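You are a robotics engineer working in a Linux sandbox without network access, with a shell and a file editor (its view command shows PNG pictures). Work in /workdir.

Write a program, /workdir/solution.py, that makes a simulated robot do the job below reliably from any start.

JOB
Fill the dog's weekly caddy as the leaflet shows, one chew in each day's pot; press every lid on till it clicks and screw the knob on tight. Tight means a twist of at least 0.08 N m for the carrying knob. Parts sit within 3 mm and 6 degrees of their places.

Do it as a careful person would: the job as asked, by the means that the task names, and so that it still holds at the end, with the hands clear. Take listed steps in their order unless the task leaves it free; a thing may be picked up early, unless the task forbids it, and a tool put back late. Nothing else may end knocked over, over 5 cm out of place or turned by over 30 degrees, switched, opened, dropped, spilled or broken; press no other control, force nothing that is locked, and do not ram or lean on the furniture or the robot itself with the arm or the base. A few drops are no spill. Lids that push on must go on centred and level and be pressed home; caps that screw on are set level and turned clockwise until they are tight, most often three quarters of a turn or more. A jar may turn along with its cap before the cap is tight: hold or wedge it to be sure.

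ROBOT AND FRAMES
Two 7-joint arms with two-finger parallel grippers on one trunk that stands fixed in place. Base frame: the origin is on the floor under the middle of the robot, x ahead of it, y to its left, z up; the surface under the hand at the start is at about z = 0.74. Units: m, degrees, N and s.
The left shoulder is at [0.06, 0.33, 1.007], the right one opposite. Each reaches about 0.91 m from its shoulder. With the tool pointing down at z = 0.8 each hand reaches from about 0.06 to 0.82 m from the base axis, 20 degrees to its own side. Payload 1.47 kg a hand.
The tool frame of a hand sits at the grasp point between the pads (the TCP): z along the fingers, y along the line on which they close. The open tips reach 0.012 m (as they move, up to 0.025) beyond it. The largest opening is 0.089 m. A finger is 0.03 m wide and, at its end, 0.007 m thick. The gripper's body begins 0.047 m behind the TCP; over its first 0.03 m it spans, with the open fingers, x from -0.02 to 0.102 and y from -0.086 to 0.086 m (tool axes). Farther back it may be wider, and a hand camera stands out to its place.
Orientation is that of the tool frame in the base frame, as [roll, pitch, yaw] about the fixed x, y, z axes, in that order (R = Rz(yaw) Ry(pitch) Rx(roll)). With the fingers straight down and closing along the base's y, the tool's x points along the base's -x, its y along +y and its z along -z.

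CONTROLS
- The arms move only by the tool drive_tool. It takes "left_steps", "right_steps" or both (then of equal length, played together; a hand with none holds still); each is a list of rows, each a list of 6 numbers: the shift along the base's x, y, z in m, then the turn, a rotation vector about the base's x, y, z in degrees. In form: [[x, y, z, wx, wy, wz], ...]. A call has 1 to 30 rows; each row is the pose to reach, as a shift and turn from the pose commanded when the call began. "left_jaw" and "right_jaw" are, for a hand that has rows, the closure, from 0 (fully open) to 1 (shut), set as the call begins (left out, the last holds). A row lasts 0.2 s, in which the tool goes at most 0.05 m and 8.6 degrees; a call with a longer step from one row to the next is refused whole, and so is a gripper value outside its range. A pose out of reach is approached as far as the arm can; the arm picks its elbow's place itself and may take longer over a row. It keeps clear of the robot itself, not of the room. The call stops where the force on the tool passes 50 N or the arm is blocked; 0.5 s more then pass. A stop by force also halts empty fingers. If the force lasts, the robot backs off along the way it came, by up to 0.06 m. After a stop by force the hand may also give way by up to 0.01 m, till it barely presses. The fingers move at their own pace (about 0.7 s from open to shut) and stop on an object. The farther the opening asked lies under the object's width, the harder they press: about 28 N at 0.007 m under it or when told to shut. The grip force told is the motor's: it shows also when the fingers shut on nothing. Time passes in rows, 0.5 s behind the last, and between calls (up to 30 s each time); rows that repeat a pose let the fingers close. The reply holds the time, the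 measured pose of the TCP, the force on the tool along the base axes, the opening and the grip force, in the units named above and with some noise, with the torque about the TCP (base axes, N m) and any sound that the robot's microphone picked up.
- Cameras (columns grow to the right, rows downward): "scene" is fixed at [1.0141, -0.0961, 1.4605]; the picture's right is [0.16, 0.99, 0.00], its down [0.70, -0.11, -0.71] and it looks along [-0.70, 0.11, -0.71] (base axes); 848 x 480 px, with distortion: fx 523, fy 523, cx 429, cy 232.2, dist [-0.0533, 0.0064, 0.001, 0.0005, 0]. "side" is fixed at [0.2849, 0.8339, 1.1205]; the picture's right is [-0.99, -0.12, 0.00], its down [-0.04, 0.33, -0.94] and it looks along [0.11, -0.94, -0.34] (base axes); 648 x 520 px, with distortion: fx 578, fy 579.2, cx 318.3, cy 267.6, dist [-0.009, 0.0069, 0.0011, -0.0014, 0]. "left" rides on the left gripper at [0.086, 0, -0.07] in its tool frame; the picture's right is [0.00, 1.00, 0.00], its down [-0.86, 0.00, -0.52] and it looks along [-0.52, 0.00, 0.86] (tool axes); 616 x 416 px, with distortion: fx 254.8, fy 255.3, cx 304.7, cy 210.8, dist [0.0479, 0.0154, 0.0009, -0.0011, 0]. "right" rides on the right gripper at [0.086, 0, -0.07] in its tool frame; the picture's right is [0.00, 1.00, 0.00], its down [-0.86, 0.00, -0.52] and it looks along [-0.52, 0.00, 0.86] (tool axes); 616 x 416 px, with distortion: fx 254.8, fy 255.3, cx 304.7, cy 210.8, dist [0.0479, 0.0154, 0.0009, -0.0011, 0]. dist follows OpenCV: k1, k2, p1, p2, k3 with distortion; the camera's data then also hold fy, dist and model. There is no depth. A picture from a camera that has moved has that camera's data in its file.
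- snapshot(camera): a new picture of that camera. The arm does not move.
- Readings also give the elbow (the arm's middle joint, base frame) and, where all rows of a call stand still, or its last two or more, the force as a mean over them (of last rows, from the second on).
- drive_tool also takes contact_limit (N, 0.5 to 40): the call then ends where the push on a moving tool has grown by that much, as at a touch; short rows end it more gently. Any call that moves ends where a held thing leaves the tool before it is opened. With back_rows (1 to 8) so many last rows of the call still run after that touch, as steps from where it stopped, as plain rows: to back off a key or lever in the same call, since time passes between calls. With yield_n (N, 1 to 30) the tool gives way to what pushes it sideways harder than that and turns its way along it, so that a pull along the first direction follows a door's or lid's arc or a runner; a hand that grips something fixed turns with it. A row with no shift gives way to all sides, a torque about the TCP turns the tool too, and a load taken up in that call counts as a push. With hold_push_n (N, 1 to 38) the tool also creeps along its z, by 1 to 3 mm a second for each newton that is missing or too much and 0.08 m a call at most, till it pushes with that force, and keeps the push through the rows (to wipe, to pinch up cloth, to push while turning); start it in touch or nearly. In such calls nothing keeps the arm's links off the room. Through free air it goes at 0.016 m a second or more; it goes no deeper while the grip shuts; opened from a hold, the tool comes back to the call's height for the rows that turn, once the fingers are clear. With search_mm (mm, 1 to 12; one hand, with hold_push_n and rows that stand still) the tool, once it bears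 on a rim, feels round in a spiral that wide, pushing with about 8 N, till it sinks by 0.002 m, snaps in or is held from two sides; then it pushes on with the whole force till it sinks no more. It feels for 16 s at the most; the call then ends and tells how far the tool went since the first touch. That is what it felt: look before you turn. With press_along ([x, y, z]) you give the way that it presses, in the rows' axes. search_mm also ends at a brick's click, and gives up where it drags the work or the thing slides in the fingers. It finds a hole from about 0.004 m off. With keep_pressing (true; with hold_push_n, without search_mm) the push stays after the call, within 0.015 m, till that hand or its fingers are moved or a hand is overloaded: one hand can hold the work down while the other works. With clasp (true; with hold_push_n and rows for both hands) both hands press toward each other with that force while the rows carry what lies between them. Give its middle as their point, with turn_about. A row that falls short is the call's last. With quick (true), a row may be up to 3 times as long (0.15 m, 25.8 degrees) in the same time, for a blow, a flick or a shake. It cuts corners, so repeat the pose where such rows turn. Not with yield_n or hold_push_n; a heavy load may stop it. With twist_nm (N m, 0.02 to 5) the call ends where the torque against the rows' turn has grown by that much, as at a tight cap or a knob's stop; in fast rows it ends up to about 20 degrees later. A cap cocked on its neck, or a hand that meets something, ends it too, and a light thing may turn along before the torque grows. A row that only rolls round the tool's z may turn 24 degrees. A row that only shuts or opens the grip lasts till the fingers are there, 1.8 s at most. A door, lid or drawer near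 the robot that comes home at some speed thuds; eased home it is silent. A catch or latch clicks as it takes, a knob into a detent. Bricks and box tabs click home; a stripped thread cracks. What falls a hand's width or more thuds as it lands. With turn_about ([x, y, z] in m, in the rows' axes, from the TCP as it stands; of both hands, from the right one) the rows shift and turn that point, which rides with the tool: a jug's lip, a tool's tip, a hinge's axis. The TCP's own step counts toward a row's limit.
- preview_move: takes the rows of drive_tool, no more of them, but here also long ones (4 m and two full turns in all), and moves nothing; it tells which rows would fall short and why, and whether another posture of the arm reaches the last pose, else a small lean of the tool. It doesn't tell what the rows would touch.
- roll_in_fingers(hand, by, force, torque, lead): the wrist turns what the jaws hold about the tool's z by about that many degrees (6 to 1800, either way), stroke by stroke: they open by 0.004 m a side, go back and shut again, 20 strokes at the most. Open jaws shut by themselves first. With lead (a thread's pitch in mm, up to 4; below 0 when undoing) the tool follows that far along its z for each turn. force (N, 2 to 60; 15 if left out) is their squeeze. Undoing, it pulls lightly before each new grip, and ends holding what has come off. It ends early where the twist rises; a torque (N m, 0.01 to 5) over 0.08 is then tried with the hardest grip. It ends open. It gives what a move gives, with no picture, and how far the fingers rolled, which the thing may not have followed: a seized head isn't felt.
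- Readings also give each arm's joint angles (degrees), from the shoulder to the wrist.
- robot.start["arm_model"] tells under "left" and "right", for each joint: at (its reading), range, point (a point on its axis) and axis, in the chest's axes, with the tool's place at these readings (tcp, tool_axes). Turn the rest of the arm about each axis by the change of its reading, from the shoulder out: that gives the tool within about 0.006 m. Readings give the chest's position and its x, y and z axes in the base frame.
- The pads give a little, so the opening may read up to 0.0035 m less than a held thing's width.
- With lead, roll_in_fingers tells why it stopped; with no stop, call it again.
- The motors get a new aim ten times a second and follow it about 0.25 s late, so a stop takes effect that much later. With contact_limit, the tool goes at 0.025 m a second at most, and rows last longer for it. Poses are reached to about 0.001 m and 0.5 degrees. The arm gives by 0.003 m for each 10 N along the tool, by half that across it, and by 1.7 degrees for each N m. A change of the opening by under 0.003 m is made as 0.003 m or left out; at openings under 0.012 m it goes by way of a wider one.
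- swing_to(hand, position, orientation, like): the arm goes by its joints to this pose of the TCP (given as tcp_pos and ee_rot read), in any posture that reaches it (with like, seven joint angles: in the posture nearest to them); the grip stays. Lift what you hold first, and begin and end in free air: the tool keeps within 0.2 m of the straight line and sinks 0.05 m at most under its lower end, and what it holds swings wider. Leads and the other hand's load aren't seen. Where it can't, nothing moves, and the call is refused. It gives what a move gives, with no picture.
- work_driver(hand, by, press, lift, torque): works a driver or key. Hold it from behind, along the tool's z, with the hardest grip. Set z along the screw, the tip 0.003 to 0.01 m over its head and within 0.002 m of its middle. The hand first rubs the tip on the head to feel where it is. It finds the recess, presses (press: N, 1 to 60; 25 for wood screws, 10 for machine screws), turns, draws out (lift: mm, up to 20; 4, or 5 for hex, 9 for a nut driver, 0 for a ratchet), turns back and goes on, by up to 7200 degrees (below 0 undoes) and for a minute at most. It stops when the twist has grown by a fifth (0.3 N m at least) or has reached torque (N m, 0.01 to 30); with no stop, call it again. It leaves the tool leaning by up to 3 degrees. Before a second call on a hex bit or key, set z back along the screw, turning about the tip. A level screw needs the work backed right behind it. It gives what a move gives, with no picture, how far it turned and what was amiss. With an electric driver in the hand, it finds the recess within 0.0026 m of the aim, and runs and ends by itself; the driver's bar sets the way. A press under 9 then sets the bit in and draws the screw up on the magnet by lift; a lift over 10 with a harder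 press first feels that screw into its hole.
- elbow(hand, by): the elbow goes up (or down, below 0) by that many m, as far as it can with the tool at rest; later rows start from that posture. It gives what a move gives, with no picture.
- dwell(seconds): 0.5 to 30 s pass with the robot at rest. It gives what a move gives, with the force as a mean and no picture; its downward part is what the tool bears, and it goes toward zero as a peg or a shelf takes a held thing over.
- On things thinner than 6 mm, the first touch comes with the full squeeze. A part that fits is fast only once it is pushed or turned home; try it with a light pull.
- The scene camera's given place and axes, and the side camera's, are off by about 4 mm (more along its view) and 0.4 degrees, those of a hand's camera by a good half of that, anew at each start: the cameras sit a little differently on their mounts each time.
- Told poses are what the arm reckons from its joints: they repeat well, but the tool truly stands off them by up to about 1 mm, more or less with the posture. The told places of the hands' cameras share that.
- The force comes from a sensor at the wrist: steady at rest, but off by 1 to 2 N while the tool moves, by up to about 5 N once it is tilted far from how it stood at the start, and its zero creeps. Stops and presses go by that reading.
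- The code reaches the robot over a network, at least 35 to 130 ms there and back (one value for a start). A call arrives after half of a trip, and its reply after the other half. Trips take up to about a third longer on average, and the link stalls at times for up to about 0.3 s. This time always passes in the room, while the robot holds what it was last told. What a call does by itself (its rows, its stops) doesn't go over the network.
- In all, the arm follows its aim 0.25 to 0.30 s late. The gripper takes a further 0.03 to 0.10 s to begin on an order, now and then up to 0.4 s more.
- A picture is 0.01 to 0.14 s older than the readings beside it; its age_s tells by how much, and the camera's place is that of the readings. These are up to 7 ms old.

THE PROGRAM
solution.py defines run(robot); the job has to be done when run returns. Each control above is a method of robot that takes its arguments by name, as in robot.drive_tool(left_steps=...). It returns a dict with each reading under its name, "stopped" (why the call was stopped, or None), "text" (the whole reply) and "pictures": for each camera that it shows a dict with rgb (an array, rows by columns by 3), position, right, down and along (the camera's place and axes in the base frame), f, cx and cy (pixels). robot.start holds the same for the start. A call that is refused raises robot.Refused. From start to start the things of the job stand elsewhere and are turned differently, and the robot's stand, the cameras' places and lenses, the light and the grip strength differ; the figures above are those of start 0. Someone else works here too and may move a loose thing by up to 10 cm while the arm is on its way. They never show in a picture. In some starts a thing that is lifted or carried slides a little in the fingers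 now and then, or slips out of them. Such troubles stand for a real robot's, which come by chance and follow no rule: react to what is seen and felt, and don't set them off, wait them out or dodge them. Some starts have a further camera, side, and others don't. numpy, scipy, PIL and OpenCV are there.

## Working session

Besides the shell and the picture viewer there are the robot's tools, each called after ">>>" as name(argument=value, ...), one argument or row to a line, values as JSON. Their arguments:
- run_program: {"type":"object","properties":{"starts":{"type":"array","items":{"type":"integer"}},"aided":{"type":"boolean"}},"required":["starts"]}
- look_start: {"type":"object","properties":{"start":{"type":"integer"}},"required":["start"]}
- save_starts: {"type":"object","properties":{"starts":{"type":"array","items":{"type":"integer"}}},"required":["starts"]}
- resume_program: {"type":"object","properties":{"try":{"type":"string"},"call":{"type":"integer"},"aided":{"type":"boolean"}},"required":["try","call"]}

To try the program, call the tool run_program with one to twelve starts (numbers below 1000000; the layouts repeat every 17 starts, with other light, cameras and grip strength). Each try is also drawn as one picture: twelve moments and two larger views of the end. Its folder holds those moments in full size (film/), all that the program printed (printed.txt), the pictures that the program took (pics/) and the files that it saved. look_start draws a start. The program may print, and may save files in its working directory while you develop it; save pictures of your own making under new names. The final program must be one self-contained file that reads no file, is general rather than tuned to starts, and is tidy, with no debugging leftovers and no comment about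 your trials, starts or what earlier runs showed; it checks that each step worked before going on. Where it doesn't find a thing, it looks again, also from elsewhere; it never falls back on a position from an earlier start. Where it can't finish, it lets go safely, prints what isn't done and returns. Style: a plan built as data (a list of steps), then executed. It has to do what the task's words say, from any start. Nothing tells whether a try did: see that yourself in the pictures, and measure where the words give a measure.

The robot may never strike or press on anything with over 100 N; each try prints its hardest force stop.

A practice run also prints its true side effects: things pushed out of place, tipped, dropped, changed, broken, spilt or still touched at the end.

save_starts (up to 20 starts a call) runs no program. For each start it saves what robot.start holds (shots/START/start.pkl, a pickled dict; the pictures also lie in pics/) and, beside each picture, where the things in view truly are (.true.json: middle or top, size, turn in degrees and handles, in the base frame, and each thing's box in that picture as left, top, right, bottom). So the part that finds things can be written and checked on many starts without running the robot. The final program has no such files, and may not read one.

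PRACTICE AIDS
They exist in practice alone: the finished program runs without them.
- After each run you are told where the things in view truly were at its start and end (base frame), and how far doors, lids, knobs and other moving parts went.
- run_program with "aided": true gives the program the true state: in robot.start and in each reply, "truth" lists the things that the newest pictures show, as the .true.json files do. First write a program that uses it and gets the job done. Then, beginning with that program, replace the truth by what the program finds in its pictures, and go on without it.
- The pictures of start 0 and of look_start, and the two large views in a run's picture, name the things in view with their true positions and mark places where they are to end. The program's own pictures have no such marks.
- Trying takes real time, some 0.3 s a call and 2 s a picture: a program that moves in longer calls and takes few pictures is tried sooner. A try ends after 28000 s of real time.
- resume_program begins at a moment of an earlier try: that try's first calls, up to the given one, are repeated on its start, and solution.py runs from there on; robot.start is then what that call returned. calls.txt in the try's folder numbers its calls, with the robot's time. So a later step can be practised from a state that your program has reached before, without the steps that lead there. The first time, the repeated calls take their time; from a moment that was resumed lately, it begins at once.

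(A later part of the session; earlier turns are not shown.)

```bash
cd /workdir && cat src/b_parts.py
```

```text
# ---------------------------------------------------------------- the loose parts

@dataclass(eq=False)
class Kind:
    """A sort of part: its convex pieces about its middle, and its colour beside the board's."""
    name: str
    pieces: list
    width: float
    height: float
    bite: float
    light: tuple
    hue: tuple
    chroma: tuple

    @property
    def is_chew(self):
        return self.name.endswith("chew")

    @property
    def perches(self):
        """The heights at which it can stand on the caddy."""
        if self.is_chew:
            return (BASE_H,)
        return (RIM_H - 0.007, RIM_H, RIM_H + 0.004) if self is LID else (BASE_H, RIM_H + 0.004, STUD_H - 0.0035)

    @property
    def points(self):
        return np.concatenate(self.pieces)


def rounded_cube(side, radius):
    ball = unit(np.array([[x, y, z] for x in (0, 1) for y in (0, 1) for z in (0, 1)][1:], float)) * radius
    return np.concatenate([(ball + side / 2 - radius) * [x, y, z] for x in (-1, 1) for y in (-1, 1) for z in (-1, 1)])


def turned_shape(*rings):
    return np.concatenate([circle(radius, z) for radius, z in rings])


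CUBE = [rounded_cube(0.017, 0.0032)]
JOINT = Kind("joint chew", CUBE, 0.017, 0.017, 0.007, (-9, -0.02), (-43, -22), (0.36, 0.9))
PROBIOTIC = Kind("probiotic chew", CUBE, 0.017, 0.017, 0.007, (-9, 9), (-135, -85), (0.45, 9))
SALMON = Kind("salmon chew", CUBE, 0.017, 0.017, 0.007, (-0.7, 9), (-24, 5), (0.36, 0.8))
LID = Kind("lid", [turned_shape((0.022, -0.0055), (0.022, 0.005), (0.021, 0.006))],
           0.044, 0.012, 0.0095, (0.3, 9), (-999, 999), (-9, 0.3))
KNOB = Kind("knob", [turned_shape((0.0153, 0.0003), (0.0164, 0.0014), (0.0164, 0.0121), (0.0135, 0.015)),
                     turned_shape((0.0109, -0.015), (0.0117, -0.0142), (0.0117, 0.0003))],
            0.0334, 0.030, 0.0135, (-9, 0.2), (-70, 10), (0.05, 0.22))
LID_WINDOW, LID_SEAT = circle(0.0168, 0.006), -0.002
KINDS = (JOINT, PROBIOTIC, SALMON, LID, KNOB)


@dataclass(eq=False)
class Part:
    kind: Kind
    pose: Pose
    score: float = 1.0
    setbacks: int = 0
    taker: object = None
    balked: tuple = ()

    def inherit(self, other):
        self.setbacks, self.taker, self.balked = max(self.setbacks, other.setbacks), other.taker, other.balked


class Bench:
    """The caddy and the board that it is cleated to, as one hand reckons them."""

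    def __init__(self, caddy, closed=()):
        self.caddy, self.closed = caddy, closed
        self.board = caddy @ Pose(np.array([BOARD_SHIFT, 0, BOARD_H]))
        self.board_colour = np.array([75.0, 80.0, 80.0])

    def on_board(self, points, margin=0.0):
        return (abs(self.board.local(points)[..., :2]) < np.array(BOARD_HALF) - margin).all(-1)

    def on_caddy(self, point):
        return flat_distance(point, self.caddy.pos) < BASE_R

    def ground(self, points, margin=0.0):
        return TABLE_Z + BOARD_H * self.on_board(points, margin)

    def leaflet_gap(self, points):
        """The leaflet stands behind the board and leans back."""
        local = self.board.local(points)
        return (BOARD_HALF[0] + 0.015 + local[:, 2] * np.tan(np.radians(26)) - local[:, 0]).min()


def cover(mask, view, points):
    cv2.fillConvexPoly(mask, cv2.convexHull(np.clip(view.project(points), -2000, 2000).astype(np.int32)), 1)


def hide(view, points):
    cover(view.hidden, view, points)


def hide_fingers(view, tool, opening):
    half, tip = opening / 2, tip_reach(opening)
    for side in (-1, 1):
        hide(view, tool.apply(box((-0.016, 0.017), (side * (half + 0.001), side * (half + 0.010)), (tip + 0.001, 0))))
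        hide(view, tool.apply(box((-0.016, 0.017), (side * half, side * (half + 0.016)), (tip - 0.018, tip - 0.06))))
        hide(view, tool.apply(box((-0.016, 0.019), (side * half, side * (half + 0.03)), (tip - 0.04, tip - 0.07))))
    view.hidden[-25:] = 1


def measure_tones(view, bench):
    """Gives the view each pixel's lightness, redness and blueness beside the board's."""
    spots = bench.board.apply(box(np.linspace(-0.15, 0.15, 31), np.linspace(-0.31, 0.31, 63), [0]))
    pixels = view.project(spots[flat_distance(spots, bench.caddy.pos) > 0.11])
    pixels = pixels[view.shows(pixels)]
    if len(pixels):
        colours = view.sample(pixels[None])[0]
        greyish = (abs(np.log((colours[:, 0] + 4) / (colours[:, 2] + 4))) < 0.35) & (colours[:, 1] > 30)
        if greyish.sum() > 40:
            bench.board_colour = np.median(colours[greyish], 0)
    ratio = np.log((cv2.GaussianBlur(view.rgb, (0, 0), 0.7) + 4) / (bench.board_colour + 4)).astype(np.float32)
    view.tones = ratio[..., 1], ratio[..., 0] - ratio[..., 1], ratio[..., 2] - ratio[..., 1]
    view.maps = {}
    rows, columns = view.hidden.shape
    coarse = np.stack(np.meshgrid(np.arange(1.5, columns, 4), np.arange(1.5, rows, 4)), -1)
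    off_board = ~bench.on_board(view.on_plane(coarse, bench.board.pos[2]), -0.006)
    view.off_board = cv2.resize(off_board.astype(np.float32), (columns, rows))


def likeness(view, kind):
    """How much each pixel looks like this kind of part, 0 to 1."""
    def between(values, limits, soft):
        return np.clip(0.5 + np.minimum(values - limits[0], limits[1] - values) / soft, 0, 1)

    if kind not in view.maps:
        light, red, blue = view.tones
        if kind is KNOB:
            red, blue = cv2.GaussianBlur(red, (0, 0), 1.2), cv2.GaussianBlur(blue, (0, 0), 1.2)
        chroma = np.hypot(red, blue)
        match = (between(light, kind.light, 0.3) * between(np.degrees(np.arctan2(blue, red)), kind.hue, 10)
                 * between(chroma, kind.chroma, 0.05 if kind is KNOB else 0.2))
        if kind is KNOB:
            dark = between(light - 0.8 * view.off_board, (-9, -0.55), 0.3)
            match = np.maximum(match, dark * between(chroma, (-9, 0.36), 0.1))
        view.maps[kind] = match.astype(np.float32)
    return view.maps[kind]


def ring_mean(image, seen, inner, outer, cell):
    """The image's mean over a ring round each cell, and the share of that ring that is seen."""
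    n = int(outer / cell) + 1
    radius = np.hypot(*np.mgrid[-n:n + 1, -n:n + 1]) * cell
    ring = ((radius >= inner) & (radius <= outer)).astype(np.float32)
    total, share = (cv2.filter2D(a, -1, ring / ring.sum(), borderType=cv2.BORDER_CONSTANT)
                    for a in (image * seen, seen))
    return total / np.maximum(share, 0.05), share


def peaks_of(score, kind, cell, least):
    score = cv2.GaussianBlur(score, (0, 0), 1.0)
    return score, (score == ndimage.maximum_filter(score, int(1.5 * kind.width / cell) | 1)) & (score > least)


def patch_score(view, kind, pixels, seen, cell):
    """How well a patch of this kind's colour and size stands out round each of a grid of pixels."""
    match, radius = view.sample(pixels, likeness(view, kind)), kind.width / 2
    body, share = ring_mean(match, seen, 0.7 * radius if kind is LID else 0, 0.9 * radius, cell)
    around, _ = ring_mean(match, seen, radius + 0.007, radius + 0.014, cell)
    return (body - around) * np.clip((share - 0.5) / 0.4, 0, 1)


def spot_parts(view, bench, margin=0.0):
    """The parts that the view shows round the caddy, at their rough places."""
    cell, board, caddy = 0.002, bench.board, bench.caddy
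    xs, ys = np.arange(-0.3, 0.28, cell), np.arange(-0.66, 0.66, cell)
    plane = board.apply(np.stack(np.meshgrid(xs, ys, [0], indexing="ij"), -1)[:, :, 0])
    allowed = ((xs > -BOARD_HALF[0] - 0.036 - margin) & (xs < BOARD_HALF[0] + 0.012 + margin))[:, None]
    allowed = allowed & (flat_distance(plane, caddy.pos) > BASE_R + 0.008)
    allowed &= flat_distance(plane, view.pose.pos) < 1.25 * (view.pose.pos[2] - board.pos[2])
    behind = np.zeros_like(view.hidden)
    for piece in [turned_shape((BASE_R + 0.009, BOARD_H), (BASE_R, BASE_H))] + [
            pot_offset(day) + turned_shape((0.022, -0.026), (0.023, 0.005)) for day in DAYS]:
        cover(behind, view, caddy.apply(piece))
    parts = []
    for kind in KINDS:
        points = plane + UP * kind.height * (0.5 if kind.is_chew else 0.65)
        pixels = view.project(points)
        seen = (view.shows(pixels) & (view.sample(pixels, behind) == 0)).astype(np.float32)
        score, peaks = peaks_of(patch_score(view, kind, pixels, seen, cell), kind, cell, 0.3)
        for i, j in zip(*np.nonzero(peaks & allowed)):
            pos = points[i, j]
            if not bench.on_board(pos, -0.15 * kind.width):
                pos = view.on_plane(pixels[i, j], pos[2] - BOARD_H * (0.4 if kind is LID else 1))
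            parts.append(Part(kind, Pose(pos - UP * kind.height * (0 if kind.is_chew else 0.15)), score[i, j]))
    return [p for p in parts if not any(
        q.kind is LID and p.kind is KNOB and flat_distance(p.pose.pos, q.pose.pos) < 0.022 for q in parts)]


def spot_fallen(view, bench, kind):
    """Parts of this kind that lie on the caddy, other than in their places."""
    cell, caddy = 0.001, bench.caddy
    steps, height = np.arange(-0.15, 0.15, cell), BASE_H + 0.012 if kind.is_chew else RIM_H + 0.004
    points = caddy.apply(np.stack(np.meshgrid(steps, steps, [height], indexing="ij"), -1)[:, :, 0])
    pixels = view.project(points)
    seen = view.shows(pixels).astype(np.float32)
    if kind is LID:
        rim, share = ring_mean(view.sample(pixels, likeness(view, LID)), seen, 0.0185, 0.0215, cell)
        score, peaks = peaks_of(rim * share, LID, 4 * cell, 0.6)
    else:
        score, peaks = peaks_of(patch_score(view, kind, pixels, seen, cell), kind, cell, 0.45)
    peaks &= flat_distance(points, caddy.pos) < BASE_R + 0.015
    peaks &= flat_distance(points, view.pose.pos) < 0.8 * (view.pose.pos[2] - TABLE_Z - height)
    for day in DAYS if kind.is_chew else bench.closed if kind is LID else ():
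        peaks &= flat_distance(points, caddy.apply(pot_offset(day))) > (0.014 if kind.is_chew else 0.007)
    return [Part(kind, Pose(pos), value) for pos, value in zip(points[peaks], score[peaks])]


def outward(pixels, along):
    normals = unit(along[:, ::-1] * [1, -1])
    return normals * np.sign(((pixels - pixels.mean(0)) * normals).sum(1))[:, None]


def outline(view, kind, pose, spacing=3.0):
    """Points of a part that lie on its silhouette in the view, with their outward normals."""
    hulls = []
    for piece in kind.pieces:
        pixels = view.project(pose.apply(piece)).astype(np.float32)
        order = cv2.convexHull(pixels, returnPoints=False)[:, 0]
        hulls.append((piece[order], pixels[order]))
    points, normals = [], []
    for corners, pixels in hulls:
        sides = np.roll(pixels, -1, 0) - pixels
        lengths = np.maximum(np.linalg.norm(sides, axis=1), 1e-6)
        marks = np.linspace(0, lengths.sum(), int(np.clip(lengths.sum() / spacing, 8, 100)), endpoint=False)
        index = np.searchsorted(np.cumsum(lengths), marks, "right").clip(0, len(lengths) - 1)
        part = ((marks - np.cumsum(lengths)[index]) / lengths[index] + 1)[:, None]
        at = pixels[index] + part * sides[index]
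        free = [all(other is pixels or cv2.pointPolygonTest(other, p.tolist(), True) < -1 for _, other in hulls)
                for p in at]
        points.append((corners[index] + part * (np.roll(corners, -1, 0) - corners)[index])[free])
        normals.append(outward(at, sides[index])[free])
    return np.concatenate(points), np.concatenate(normals)


def part_edges(view, kind, pose, reach, coarse=False, held=False):
    """A part's edges: coarsely by its colour, else by any contrast. Its foot is lost in shadow unless held."""
    points, normals = outline(view, kind, pose)
    if not held:
        lit = points @ pose.rot[2] > (kind.points @ pose.rot[2]).min() + 0.4 * kind.height
        points, normals = points[lit], normals[lit]
    if coarse:
        return find_edges(view, pose, points, normals, reach, likeness(view, kind), 0.08)
    if kind is LID:
        pixels = view.project(pose.apply(LID_WINDOW))
        points = np.r_[points, LID_WINDOW]
        normals = np.r_[normals, outward(pixels, np.roll(pixels, -1, 0) - np.roll(pixels, 1, 0))]
    return find_edges(view, pose, points, normals, reach, view.rgb, 2.5)


def fit_part(views, kind, pose, spreads, coarse=(9, 6, 4), fine=(3, 2), held=False):
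    """The pose that puts the part's outline on its edges in the views, and the share of it that fits."""
    for stage, reach in enumerate(coarse + fine):
        edges = [part_edges(view, kind, pose, reach, stage < len(coarse), held) for view in views]
        if sum(e.clear.sum() for e in edges) < 10:
            return pose, 0.0
        pose = pose.nudged(solve(lambda s: np.concatenate([e.errors(pose.nudged(s)) for e in edges]),
                                 spreads, max(0.6, reach / 4)))
    return pose, min(agreement([part_edges(view, kind, pose, 3, held=held)], pose, 1.2)[1] for view in views)


def resting(kind, pos, rot, floor):
    return Pose(np.r_[pos[:2], floor - (kind.points @ rot[2]).min()], rot)


def locate(views, part, bench):
    """The part's exact pose from close views: flat on what is under it, else leaning or lying."""
    kind, pos = part.kind, part.pose.pos
    floors = {bench.ground(pos, margin) for margin in (-0.012, 0.005)}
    if bench.on_caddy(pos):
        floors = TABLE_Z + np.array(kind.perches)
    spin = 30 if kind.is_chew else 0
    fits = []
    for floor, yaw in product(floors, (0, 30, 60) if kind.is_chew else (0,)):
        pose, share = fit_part(views, kind, resting(kind, pos, turn(UP, yaw), floor), [10, 10, 0.3, 0, 0, spin])
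        fits.append((resting(kind, pose.pos, pose.rot, floor), share))
    flat = max(fits, key=lambda fit: fit[1])
    if flat[1] > (0.6 if kind.is_chew else 0.9):
        return flat
    tilt = 73 if kind is KNOB else 27
    guesses = [Pose(pos, turn(level(way), tilt) @ flat[0].rot) for way in range(0, 360, 45 if kind is KNOB else 90)]
    loose = max((fit_part(views, kind, guess, [10, 10, 10, 20, 20, spin], (9, 6, 4, 4)) for guess in guesses),
                key=lambda fit: fit[1])
    return loose if loose[1] > flat[1] + 0.1 and angle_between(loose[0].axis, UP) > 8 else flat


def locate_held(view, tool, part):
    """The pose, in the tool's frame, of a part between the fingers; it may have slid or tipped on the pads."""
    seen = copy(view)
    seen.pose = tool.inverse() @ view.pose
    spreads = [3, 0.5, 0, 0, 0 if part.kind.is_chew else 3, 0]
    fits = [fit_part([seen], part.kind, part.pose.nudged(np.array([slide, 0, 0, 0, 0, 0.0])), spreads, (),
                     (2, 2) if part.kind.is_chew else (4, 3, 2), held=True)
            for slide in (0, 1.5, -1.5, 3, -3, 4.5, -4.5, 6, -6)]
    best = max(fits, key=lambda fit: fit[1])
    return fits[0] if fits[0][1] > best[1] - 0.15 else best


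def refit_caddy(view, caddy, closed):
    """The caddy's pose as this very view has it, from the open pots' rims and the closed pots' lids."""
    def edges_at(pose, reach):
        edges = [rim_edges(view, pose, day, reach) for day in DAYS if day not in closed]
        for day in closed:
            lid = pot_offset(day) + LID_SEAT * UP
            edges.append(part_edges(view, LID, pose @ Pose(lid), reach))
            edges[-1].points = edges[-1].points + lid
        return edges

    for widely in (False, True):
        pose = centre_on_rims(view, caddy, closed) if widely else caddy
        for reach in (5, 3, 2):
            edges = edges_at(pose, reach)
            pose = pose.nudged(solve(lambda s: np.concatenate([e.errors(pose.nudged(s)) for e in edges]),
                                     [2, 2, 0.5, 0, 0, 3 if widely else 0.5], max(0.4, reach / 5)))
        count, share = agreement(edges_at(pose, 3), pose)
        if count >= 25 and share > 0.6:
            return pose
    return None


def chew_seat(day):
    """A chew's place on its pot's floor, in the caddy's frame."""
    return Pose(pot_offset(day) + (POT_FLOOR_H + JOINT.height / 2 - RIM_H) * UP)


def locate_in_pot(view, caddy, day, kind):
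    """A chew's pose in its pot, seen from above, and how much of its top shows there (0 to 1)."""
    seat = caddy @ chew_seat(day)
    grid = np.moveaxis(np.mgrid[-36:37, -36:37], 0, -1) * 0.0004
    top = seat.apply(np.dstack([grid, np.full(grid.shape[:2], kind.height / 2 - 0.003)]))
    inside = np.linalg.norm(grid, axis=-1) < POT_INNER_R - 0.001
    match, spots = view.sample(view.project(top), likeness(view, kind))[inside], grid[inside]

    def square(values):
        x, y, yaw, half = values
        beyond = abs((1000 * spots - [x, y]) @ turn(UP, yaw)[:2, :2]) - (half - 2.5)
        return 1 / (1 + np.exp((np.linalg.norm(np.maximum(beyond, 0), axis=1) - 2.5) / 0.35))

    middle, half = 1000 * match @ spots / max(match.sum(), 1), 500 * kind.width
    fit = min((least_squares(lambda v: np.r_[square(v) - match, 2 * (v[3] - half)], [*middle, yaw, half],
                             loss="soft_l1", f_scale=0.3, x_scale=[1, 1, 8, 1], max_nfev=25)
               for yaw in (-30, 0, 30)), key=lambda result: result.cost).x
    shape = square(fit)
    pose = seat @ Pose(np.r_[fit[:2] / 1000, 0], turn(UP, wrap(fit[2], 90)))
    return pose, (shape @ match) / max(shape.sum(), 1)
```

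```bash
cd /workdir && cat src/c_hand.py src/d_grips.py
```

```text
# ---------------------------------------------------------------- the arms

FULL_OPENING = 0.0888
UPPER_ARM, FOREARM, FOREARM_KINK, WRIST_BACK, WRIST_ASIDE = 0.2977, 0.3512, 12.75, 0.247, 0.076
ARM_SPAN, ARM_FOLD = UPPER_ARM + FOREARM, 0.145
CAMERA_AT = np.array([0.086, 0.0, -0.07])
TRAVEL_H = 0.125


class Setback(Exception):
    """A step did not go as planned."""


class Impossible(Exception):
    """A step cannot be done, however often it is tried."""


def tool_rot(facing, lean=0.0):
    """Fingers down and the camera looking toward `facing`; `lean` tips it about the closing line."""
    return turn(UP, facing) @ TOOL_DOWN @ turn([0, 1, 0], lean)


def tip_reach(opening):
    """How far the finger tips stand out beyond the TCP; the fingers ride on 55 mm links."""
    return np.sqrt(0.055 ** 2 - (opening / 2 - 0.0089) ** 2) - 0.03


def facing_of(rot):
    return heading(-(swing(rot[:, 2], -UP) @ rot)[:, 0])


class Hand:
    """One arm with its gripper and camera."""

    def __init__(self, robot, side):
        self.robot, self.side = robot, side
        self.sign = 1 if side == "left" else -1
        self.reply = robot.start
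        self.shoulder = np.array(robot.start["chest position"]) + robot.start["arm_model"][side]["point"][0]
        self.other_shoulder = self.shoulder * [1, -1, 1]
        self.mount = Pose(np.zeros(3))
        self.bench = self.held = None
        self.sounds, self.bad_poses = [], []
        self.cramped = False

    def read(self, name):
        return self.reply[f"{self.side}_{name}"]

    @property
    def pose(self):
        return Pose(np.array(self.read("tcp_pos"), float),
                    Rotation.from_euler("xyz", self.read("ee_rot"), degrees=True).as_matrix())

    @property
    def opening(self):
        return self.read("grip_width")

    def bearing(self, pos):
        return heading(pos - self.shoulder)

    def winding(self, pose):
        """The wrist's turn, 0 to 360; both ends have the camera on the shoulder's side."""
        return (facing_of(pose.rot) - self.bearing(pose.pos)) % 360

    def stretch(self, pose):
        """The distance from the shoulder to the wrist, and the wrist's bend with the elbow up."""
        arm = pose.pos - WRIST_BACK * pose.axis - self.shoulder
        along = arm @ pose.axis
        across = np.linalg.norm(arm - along * pose.axis) - WRIST_ASIDE
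        span = np.hypot(along, across)
        slope = np.arccos(np.clip((span ** 2 + FOREARM ** 2 - UPPER_ARM ** 2) / (2 * span * FOREARM), -1, 1))
        return span, np.degrees(np.arctan2(across, along) - slope) - FOREARM_KINK

    def spare_reach(self, pose):
        span = self.stretch(pose)[0]
        crowding = flat_distance(pose.apply([[0, 0, -WRIST_BACK], CAMERA_AT]), self.other_shoulder) - [0.18, 0.11]
        return min(ARM_SPAN - span, span - ARM_FOLD, *crowding)

    def can_reach(self, pose, spare=0.012):
        return self.spare_reach(pose) > spare and 25 <= self.winding(pose) <= 335

    def strain(self, pose):
        """A cost for poses near the end of the reach, with a straight wrist, or like one that went wrong."""
        wrist = pose.pos - WRIST_BACK * pose.axis
        alike = sum(pose.is_near(bad, 0.06, 14) + (np.linalg.norm(bad.pos - WRIST_BACK * bad.axis - wrist) < 0.04)
                    for bad in self.bad_poses)
        return 60 * max(0, 0.03 - self.spare_reach(pose)) + 0.15 * max(0, 24 - self.stretch(pose)[1]) + alike

    @property
    def is_flipped(self):
        """Whether the wrist has turned over, which shortens the reach."""
        angles = self.read("joint angles")
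        return abs(angles[4]) > 110 or angles[5] < 0

    def within_reach(self, pose, spare=0.015):
        """The pose, drawn toward the shoulder or away from it as far as is needed to reach it."""
        inward = level(self.bearing(pose.pos)) * np.sign(0.45 - flat_distance(pose.pos, self.shoulder))
        for _ in range(100):
            if self.spare_reach(pose) > spare:
                break
            pose = pose.shifted(0.004 * inward)
        return pose

    def note(self, reply):
        self.reply = reply
        if reply.get("heard"):
            self.sounds.append(str(reply["heard"]))
        return reply["stopped"]

    def drive(self, rows, opening=None, **limits):
        """Plays rows that count from the pose last commanded; returns why they stopped, if they did."""
        order = {f"{self.side}_steps": [[float(v) for v in row] for row in rows]}
        if opening is not None:
            order[f"{self.side}_jaw"] = float(np.clip(1 - opening / FULL_OPENING, 0, 1))
        return self.note(self.robot.drive_tool(**order, **limits))

    def shift(self, by, step=0.03, rest=0, **options):
        count = max(1, int(np.ceil(np.linalg.norm(by) / step)))
        return self.drive([np.r_[by * min(1, (i + 1) / count), 0, 0, 0] for i in range(count + rest)], **options)

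    def set_opening(self, opening):
        self.drive([np.zeros(6)] * 3, opening)

    def path(self, goals, step):
        """Poses through the goals, a row apart, turning the way that the wrist's range allows."""
        start, poses = self.pose, []
        joint = 180 + self.sign * self.read("joint angles")[6]
        wound = joint + wrap(self.winding(start) - joint)
        for goal in goals:
            spin = self.winding(goal) - wound + wrap(self.bearing(goal.pos) - self.bearing(start.pos))
            tilts = [Rotation.from_matrix(swing(-UP, p.axis)).as_rotvec(degrees=True) for p in (start, goal)]
            count = int(np.ceil(max(1, np.linalg.norm(goal.pos - start.pos) / step,
                                    np.hypot(spin, 1.3 * np.linalg.norm(tilts[1] - tilts[0])) / 7.5)))
            for t in np.arange(1, count + 1) / count:
                rot = turn((1 - t) * tilts[0] + t * tilts[1], 1) @ tool_rot(facing_of(start.rot) + t * spin)
                poses.append(Pose((1 - t) * start.pos + t * goal.pos, rot))
            start, wound = goal, self.winding(goal)
        return poses

    def move(self, *goals, step=0.04, rest=1, **options):
        """Goes through the goals; returns why it stopped, if it did."""
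        start = self.pose
        poses = self.path(goals, step)
        poses += poses[-1:] * rest
        for first in range(0, len(poses), 22):
            part = poses[first:first + 22]
            stopped = self.drive([np.r_[p.pos - start.pos, Rotation.from_matrix(p.rot @ start.rot.T)
                                        .as_rotvec(degrees=True)] for p in part], **options)
            if stopped:
                return stopped
            start = part[-1]
        return None

    def go(self, *goals, **options):
        """A move through free air that has to arrive."""
        for _ in range(2):
            stopped = self.move(*goals, **options)
            if stopped:
                raise Setback(f"the {self.side} hand was {stopped}")
            if self.pose.is_near(goals[-1], 0.0025, 2):
                return
            goals = goals[-1:]
        if not self.pose.is_near(goals[-1], 0.004, 3):
            self.bad_poses.append(goals[-1])
            self.cramped = True
            raise Setback(f"the {self.side} hand fell short of its goal")

    def travel(self, goal, **options):
        """Up, across above the caddy, and down to the goal."""
        if self.is_flipped and angle_between(self.pose.axis, -UP) < 15:
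            self.straighten()
        here, clear = self.pose, TABLE_Z + TRAVEL_H
        over = [self.within_reach(p.at_height(clear), 0.005) for p in (here, goal) if p.pos[2] < clear - 0.005]
        self.go(*over, goal, **options)

    def camera_over(self, point, height, facing, ahead=0.3):
        """A pose with the camera `height` above the point and `ahead` times that before it."""
        rot = tool_rot(facing)
        return self.within_reach(Pose(point + height * (UP - ahead * level(facing)) - rot @ CAMERA_AT, rot))

    def inward(self, point, winding=90):
        """The facing that has the camera on the side of the robot's middle."""
        return self.bearing(point) + self.sign * winding

    @property
    def home(self):
        spot = np.array([0.32, self.sign * 0.58, TABLE_Z + 0.25])
        return Pose(spot, tool_rot(self.inward(spot)))

    def park(self):
        if np.linalg.norm(self.pose.pos - self.home.pos) > 0.02:
            self.travel(self.home, step=0.048)
            if abs(self.read("joint angles")[2]) > 60:
                self.straighten()

    def straighten(self):
        """Goes to the parking place and there swings the elbow upright and the wrist well within its range."""
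        here, home = self.pose, self.home
        self.move(here.at_height(max(here.pos[2], home.pos[2] - 0.08)), Pose(home.pos, here.rot), step=0.048)
        like = [float(-self.sign * self.bearing(home.pos)), -35, 0, 135, 0, 80, -90]
        angles = Rotation.from_matrix(home.rot).as_euler("xyz", degrees=True)
        self.note(self.robot.swing_to(hand=self.side, position=home.pos.tolist(),
                                      orientation=angles.tolist(), like=like))
        self.cramped = False

    def back_off(self, by, **options):
        self.shift(-by * self.pose.axis, 0.015, **options)

    def touch(self, goal, beyond=0.004):
        """Feels down to the goal and a little beyond; returns how far above it something was met."""
        self.move(goal.shifted(-beyond * UP), step=0.003, contact_limit=5)
        return self.pose.pos[2] - goal.pos[2]

    def is_holding(self):
        return self.held is not None and -0.0045 < self.opening - self.held.kind.width < 0.0055

    def look(self):
        view = View(self.robot.snapshot(camera=self.side)["pictures"][self.side], self.mount)
        hide_fingers(view, self.pose, self.opening)
        measure_tones(view, self.bench)
        return view


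# ---------------------------------------------------------------- choosing how to hold a part

FINGER_HALF = 0.015
JAW_PLAY = 0.014
LEAST_BITE = 0.0038


@dataclass
class Style:
    """A way to hold a part: the tool's lean, its shift along the pads, and the play of the open fingers."""
    lean: float
    offset: float = 0.0
    play: float = JAW_PLAY

    @property
    def cost(self):
        return 0.15 * abs(self.lean) + 250 * (abs(self.offset) + JAW_PLAY - self.play)


PLAIN_STYLES = [Style(lean) for lean in (0, 6, -6, 12, -12)]
ALL_STYLES = sorted([*PLAIN_STYLES, *(Style(lean) for lean in (20, -20, 28, -28, 36, -36, 44, -44)),
                     *(Style(lean, offset, 0.008) for lean in (0, 14, -14, 28, -28)
                       for offset in (0, 0.005, -0.005, 0.009, -0.009))], key=lambda style: style.cost)


@dataclass
class Seat:
    """Where a part is to go: its pose, the facings that suit, and what stands near."""
    pose: Pose
    facings: np.ndarray
    obstacles: np.ndarray


@dataclass
class Grip:
    """The tool's opening and poses for taking a part and for setting it on its seat."""
    cost: float
    opening: float
    pick: Pose
    place: Pose
    seat: Seat


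def finger_points(opening):
    half, tip = opening / 2, tip_reach(opening)
    return np.concatenate([box(np.linspace(-FINGER_HALF, FINGER_HALF, 7), side * (half + np.array([0, thick])),
                               [tip - back]) for side in (-1, 1) for back, thick in
                           ((0, 0.007), (0.01, 0.009), (0.02, 0.015), (0.04, 0.025))])


def body_points(opening):
    links = box((-0.02, 0.02), np.linspace(-1, 1, 5) * (opening / 2 + 0.042), (-0.047, -0.08))
    camera = box((0.06, 0.105), (-0.03, 0, 0.03), (-0.047, -0.11))
    return np.concatenate([links, camera, circle(0.052, -0.085, 12), circle(0.052, -0.2, 12)])


def column(pos, radius, top):
    return [pos[0], pos[1], radius, top]


def obstacles_of(caddy, parts, pots=(), closed=DAYS):
    """Upright cylinders (x, y, radius, top) round the post, the base, its cleats, the given pots and the parts."""
    table = caddy.pos[2]
    columns = [column(caddy.pos, POST_R, table + STUD_H), column(caddy.pos, BASE_R + 0.0015, table + BASE_H)]
    columns += [column(caddy.apply(CLEAT_RING_R * level(side) + along * level(side + 90)), CLEAT_R, table + BASE_H)
                for side in range(0, 360, 90) for along in (-0.011, -0.004, 0.004, 0.011)]
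    for day in pots:
        radius, top = (LID.width / 2, RIM_H + 0.004) if day in closed else (POT_R + 0.001, RIM_H)
        columns.append(column(caddy.apply(pot_offset(day)), radius, table + top))
    for part in parts:
        points = part.pose.apply(part.kind.points)
        columns.append(column(part.pose.pos, flat_distance(points, part.pose.pos).max(), points[:, 2].max()))
    return np.array(columns)


def clearance(points, obstacles):
    beside = flat_distance(points[:, None], obstacles[:, :3]) - obstacles[:, 2]
    return np.maximum(beside, points[:, 2:] - obstacles[:, 3]).min()


def holds(hand, kind, seat, style, picking=False):
    """The ways to hold a part on that seat in this style: the cost, the tool's pose and its opening."""
    found, bench = [], hand.bench
    for facing in seat.facings:
        rot = tool_rot(facing, style.lean)
        tip = (kind.height / 2 - kind.bite) * UP + style.offset * rot[:, 0]
        tool = seat.pose @ Pose(tip - tip_reach(kind.width) * rot[:, 2], rot)
        tilt = angle_between(tool.axis, -UP)
        if tilt > 50 or not hand.can_reach(tool, 0.0):
            continue
        askew = max(0.0, np.ptp(kind.points @ rot[:, 1]) - kind.width)
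        opening = kind.width + askew + style.play
        fingers = np.r_[finger_points(opening), finger_points(kind.width)]
        points = tool.apply(fingers)
        floor = bench.ground(points, -0.004) + 0.001
        back = max(0.0, (floor - points[:, 2]).max() / -tool.axis[2])
        tool = tool.shifted(-back * tool.axis)
        if back > (kind.bite - LEAST_BITE if picking else 0.011):
            continue
        if not (hand.can_reach(tool) and hand.can_reach(tool.at_height(TABLE_Z + TRAVEL_H), 0.004)):
            continue
        housing = tool.apply(body_points(opening))
        gap = min(clearance(tool.apply(fingers), seat.obstacles), clearance(housing, seat.obstacles) - 0.005,
                  (housing[:, 2] - bench.ground(housing)).min() - 0.008, bench.leaflet_gap(housing) + 0.005)
        if gap > 0.001:
            cost = (400 * max(0, 0.012 - gap) + 2000 * max(0, 0.003 - gap) + 500 * back + 200 * askew
                    + hand.strain(tool) + 0.02 * max(0, abs(hand.winding(tool) - 180) - 110 + tilt) + 0.02 * tilt)
            found.append((cost, tool, opening))
    return found


def any_facing(kind, square=True):
    return np.arange(0, 360, 90 if kind.is_chew and square else 15)


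def best_grip(hand, part, others, seats, styles):
    """The cheapest way for this hand to take the part to one of the seats; None if there is none."""
    kind, obstacles = part.kind, obstacles_of(hand.bench.caddy, others, DAYS, hand.bench.closed)
    best, wound = None, hand.winding(hand.pose)
    for style in styles:
        if best and best.cost < style.cost:
            break
        source = Seat(part.pose, any_facing(kind, style.play == JAW_PLAY), obstacles)
        picks = holds(hand, kind, source, style, picking=True)
        places = [(seat, *place) for seat in seats for place in holds(hand, kind, seat, style)] if picks else []
        for (pick_cost, pick, opening), (seat, place_cost, place, _) in product(picks, places):
            turning = abs(hand.winding(pick) - wound) / 2 + abs(hand.winding(place) - hand.winding(pick))
            cost = pick_cost + place_cost + style.cost + 0.003 * turning
            if best is None or cost < best.cost:
                best = Grip(cost, opening, pick, place, seat)
    return best


def final_seat(caddy, kind, day):
    """A chew's seat is above its pot's floor, where the fingers have to let go."""
    if kind is KNOB:
        return Seat(caddy @ Pose((STUD_H + kind.height / 2 - 0.0035) * UP), any_facing(kind),
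                    obstacles_of(caddy, [], DAYS)[1:])
    if kind is LID:
        across = heading(pot_offset(day)) + 90
        return Seat(caddy @ Pose(pot_offset(day) + LID_SEAT * UP),
                    across + np.array([0, 15, -15, 30, -30, 180, 195, 165, 210, 150]),
                    obstacles_of(caddy, [], [other for other in DAYS if other != day]))
    return Seat(caddy @ Pose(pot_offset(day)), any_facing(kind), obstacles_of(caddy, []))


def free_seats(hand, taker, part, others, count=3):
    """Free spots on the board, near the part, from which the taker can get at it easily."""
    kind, caddy = part.kind, hand.bench.caddy
    spots = hand.bench.board.apply(box(np.arange(-0.12, 0.09, 0.02), np.arange(-0.28, 0.29, 0.02), [kind.height / 2]))
    obstacles = obstacles_of(caddy, others, DAYS)
    room = (flat_distance(spots[:, None], obstacles[:, :3]) - obstacles[:, 2]).min(1)
    reach = np.array([min(h.spare_reach(Pose(spot + 0.03 * UP, TOOL_DOWN)) for h in (hand, taker)) for spot in spots])
    cost = (flat_distance(spots, part.pose.pos) + 10 * np.maximum(0, 0.055 - room) + 10 * np.maximum(0, 0.06 - reach)
            + 3 * np.maximum(0, 0.33 - spots[:, 0]))
    return [Seat(Pose(spots[i], caddy.rot), np.arange(0, 360, 90 if kind.is_chew else 30), obstacles)
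            for i in np.argsort(cost)[:count] if room[i] > kind.width / 2 + 0.005]


def ease_of_seating(hand, kind, day):
    """The cost of this hand's best hold at a part's final seat."""
    seat = final_seat(hand.bench.caddy, kind, day)
    return min((cost + style.cost for style in PLAIN_STYLES for cost, _, _ in holds(hand, kind, seat, style)),
               default=np.inf)


def fingertip(point, facing, lean, opening):
    """The tool's pose that has the middle of the finger ends, or their lower edge if it leans, on the point."""
    rot = tool_rot(facing, lean)
    return Pose(point - rot @ [-FINGER_HALF * np.sign(lean), 0, tip_reach(opening)], rot)


def best_touch(hand, point, leans, opening, spin=0.0):
    """The handiest way to lay the finger ends on the point and turn by `spin` there: facing and lean."""
    options, wound = [], hand.winding(hand.pose)
    for (rank, lean), winding in product(enumerate(leans), range(75, 300, 15)):
        facing = hand.bearing(point) + winding
        tools = [fingertip(point, facing + by, lean, opening) for by in (0, spin)]
        if (all(hand.can_reach(tool) for tool in tools + [tools[0].at_height(TABLE_Z + TRAVEL_H)])
                and min(hand.bench.leaflet_gap(tool.apply(body_points(opening))) for tool in tools) > 0):
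            cost = (rank + sum(map(hand.strain, tools)) + 0.003 * abs(winding - wound)
                    + 0.02 * max(0, abs(winding + spin / 2 - 180) + abs(spin) / 2 - 110 + abs(lean)))
            options.append((cost, facing, lean))
    if not options:
        raise Setback(f"the {hand.side} hand cannot reach the spot")
    return min(options)[1:]


def best_view(hand, point, height):
    """The handiest pose that has the camera straight above the point."""
    def cost(pose):
        return (100 * flat_distance(pose.apply(CAMERA_AT), point) + hand.strain(pose)
                + 100 * max(0, 0.01 - hand.bench.leaflet_gap(pose.apply(body_points(0.03))))
                + 0.01 * abs(hand.winding(pose) - hand.winding(hand.pose)))

    return min((hand.camera_over(point, height, hand.bearing(point) + winding, 0.03)
                for winding in range(60, 301, 15)), key=cost)
```

```bash
cd /workdir && cat src/x_dev.py src/x_drop.py rp.py ed.py
```

```text
# ---- development only
import pickle as _pk
_log = open("log.txt", "w")
_W = None
def _fmt(x):
    if isinstance(x, Pose):
        r = Rotation.from_matrix(x.rot)
        ax = x.axis
        return f"<{np.round(x.pos*1000,1).tolist()} ax{np.round(np.degrees(np.arcsin(np.clip(ax[:2],-1,1))),1).tolist()} h{heading(x.rot[:,0]):.1f}>"
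    if isinstance(x, np.ndarray): return str(np.round(x*1000, 1).tolist())
    if isinstance(x, (float, np.floating)): return f"{x:.4g}"
    if isinstance(x, (list, tuple)): return "[" + " ".join(_fmt(y) for y in x) + "]"
    return str(x)
def trace(*a):
    print(f"[{_W.calls} {_W.time:.0f}s p{_W.pics}]", *[_fmt(x) for x in a], file=_log, flush=True)
class _Watched:
    def __init__(s, robot):
        s.r = robot; s.start = robot.start; s.Refused = robot.Refused; s.calls = 0; s.pics = 0; s.time = 0.0
        s.truth = robot.start.get("truth") or []; s.state = {}
        s.caddy = None
        s.meta = open("meta.pkl", "wb"); s.full = open("replies.txt", "w")
    def __getattr__(s, name):
        f = getattr(s.r, name)
        def call(**k):
            r = f(**k); s.calls += 1; s.time = r.get("time", s.time)
            if name == "snapshot":
                s.pics += 1; s.truth = r.get("truth") or []
                _pk.dump(dict(n=s.pics, call=s.calls, side=k["camera"], state=dict(s.state), truth=s.truth), s.meta); s.meta.flush()
            else:
                s.state.update({a: b for a, b in r.items() if a.startswith(("left_", "right_"))})
                side = k.get("hand") or ("left" if "left_steps" in k else "right")
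                print(s.calls, name, side, {a: b for a, b in k.items() if "steps" not in a}, *[r.get(f"{side}_{q}") for q in ("tcp_pos", "ee_rot", "force", "torque", "grip_width", "grasp_force", "joint angles")], r.get("stopped"), r.get("heard"), file=s.full, flush=True)
                if r.get("heard") or (r.get("stopped") and "as much as was asked" not in r["stopped"]): trace("NOTE", name, r.get("stopped"), r.get("heard"))
            return r
        return call
def watched(robot):
    global _W
    _W = _Watched(robot); return _W
def _near(kind, pos):
    m = [t for t in _W.truth if kind.name in t["name"]]
    return min(m, key=lambda t: np.linalg.norm(np.array(t["centre"]) - pos)) if m else None
def compare(part):
    t = _near(part.kind, part.pose.pos)
    return t and ["err", part.pose.pos - t["centre"], "tilt", t["tilt"], "yaw", t["yaw"]]
def true_in_hand(hand):
    t = _near(hand.held.kind, hand.pose.pos)
    return t and [hand.pose.local(t["centre"]), "tilt", t["tilt"], "yaw", t["yaw"]]
def true_offset(step):
    cs = [t for t in _W.start.get("truth") or [] if "caddy" in t["name"]]
    if not cs: return None
    c = np.array(cs[0]["centre"]); c[2] = TABLE_Z
    if "board" in cs[0]["name"]: c[0] += 0.04
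    pos = c + (pot_offset(step.day) if step.day else 0.08 * UP)
    t = _near(step.kind, pos)
    return t and [np.r_[t["centre"][:2] - pos[:2], t["centre"][2]], "tilt", t["tilt"], "yaw", t["yaw"], [(u["centre"], u["yaw"]) for u in _W.truth if "caddy" in u["name"] and "board" not in u["name"]]]


# ---- development only: lets parts fall over the caddy to exercise the recovery
_rng = None
_left = {}
_line_up = Job.line_up
def _dropping(self, place, step):
    key = "chew" if step.kind.is_chew else step.kind.name
    if _left[key] and _left[key][0] <= _left["n" + key]:
        _left[key].pop(0)
        hand = self.hand
        over = place.at_height(max(TABLE_Z + TRAVEL_H, place.pos[2] + 0.025))
        if _rng.random() < 0.35:
            hand.travel(over); hand.set_opening(step.kind.width + 0.004); how = "at seat"
        else:
            spot = hand.bench.caddy.pos + 0.08 * np.sqrt(_rng.random()) * level(_rng.uniform(0, 360))
            way = level(_rng.uniform(0, 360))
            a, b = (hand.within_reach(Pose(np.r_[(spot + k * way)[:2], over.pos[2]], place.rot)) for k in (-0.02, 0.06))
            hand.travel(a); hand.move(b, opening=step.kind.width + 0.006, step=0.02); how = "moving"
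        trace("INJECT", step.kind.name, how, hand.pose.pos - hand.bench.caddy.pos)
        hand.set_opening(step.kind.width - SQUEEZE)
    _left["n" + key] += 1
    return _line_up(self, place, step)
Job.line_up = _dropping
Job.run_down = lambda self: None
Job.tighten = lambda self: 1.0
def _screw(self, step):
    if not self.knob_started:
        self.start_knob(step); self.hand.back_off(0.03)
Job.screw = _screw
def run(robot):
    global _rng
    _rng = np.random.default_rng(int(1e5 * abs(robot.start["left_tcp_pos"][0]) + robot.start["pictures"]["scene"]["rgb"][::7, ::7].sum()) % 2**31)
    _left.update(chew=[0, 2, 4], nchew=0, lid=[1, 4, 7], nlid=0, knob=[0, 1], nknob=0)
    robot = watched(robot)
    job = Job(robot)
    plan = build_plan()
    fills = [s for s in plan if s.action is Job.fill]
    keep = [fills[i] for i in sorted(_rng.choice(7, 3, replace=False))]
    for step in plan:
        if step.action in (Job.square_up, Job.recheck) or (step in fills and step not in keep):
            continue
        trace("STEP", step)
        trouble = job.attempt(step)
        if trouble:
            print(f"Not done: {step.title} ({trouble})")
from lib import *
import re,json,ast
def metas(run):
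    out={}
    with open(f'/workdir/runs/{run}/meta.pkl','rb') as f:
        while True:
            try: m=pickle.load(f); out[m['n']]=m
            except EOFError: return out
def ppose(t):
    m=re.match(r'<(\[.*?\]) ax(\[.*?\]) h([-\d.]+)>',t); p=np.array(ast.literal_eval(m[1]))/1000; a=np.sin(np.radians(ast.literal_eval(m[2])))
    return p,a,float(m[3])
def poses(line,down=False):
    out=[]
    for t in re.findall(r'<.*?>',line):
        p,a,h=ppose(t); z=np.r_[a,np.sqrt(1-a@a)*(-1 if down else 1)]
        x=level(h); x[2]=-(x@z)/z[2]; x=unit(x); out.append(Pose(p,np.c_[x,np.cross(z,x),z]))
    return out
class Run:
    def __init__(s,run):
        s.run=run; s.m=metas(run); s.log=open(f'/workdir/runs/{run}/log.txt').read().splitlines()
        s.files=sorted(f for f in glob.glob(f'/workdir/runs/{run}/pics/*.png') if not f.split('/')[-1].startswith('000_'))
        s.cal={}
        for l in s.log:
            if ' calibrated ' in l: s.cal[l.split()[4]]=poses(l)
        try: s.cal=pickle.load(open(f'/workdir/runs/{run}/cal.pkl','rb')); s.cal={k:[Pose(*p) for p in v] for k,v in s.cal.items()}
        except FileNotFoundError: pass
    def lines(s,key):
        for l in s.log:
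            if f'] {key}' in l: yield int(re.match(r'\[\d+ \d+s p(\d+)',l)[1]),l
    def view(s,n):
        f=s.files[n-1]; m=s.m[n]; side=m['side']; j=json.load(open(f[:-4]+'.json')); j['rgb']=cv2.imread(f)[:,:,::-1].copy()
        v=View(j,s.cal[side][1]); st=m['state']
        v.tool=Pose(np.array(st[side+'_tcp_pos']),Rotation.from_euler('xyz',st[side+'_ee_rot'],degrees=True).as_matrix()); v.opening=st[side+'_grip_width']
        hide_fingers(v,v.tool,v.opening); v.bench=Bench(s.cal[side][0]); measure_tones(v,v.bench); v.side=side; v.truth=m['truth']
        return v
    def kind(s,n):
        k=[l for p,l in s.lines('STEP') if p<n][-1]
        return [x for x in KINDS if x.name in k][0]
def sub(f,*pairs):
    if isinstance(pairs[0],str): pairs=[pairs]
    s=open(f).read()
    for a,b in pairs:
        assert s.count(a)==1,(f,s.count(a),a)
        s=s.replace(a,b)
    open(f,'w').write(s)
def between(f,a,b,new):
    s=open(f).read(); i=s.index(a); j=s.index(b,i) if b else len(s); open(f,'w').write(s[:i]+new+s[j:])
```

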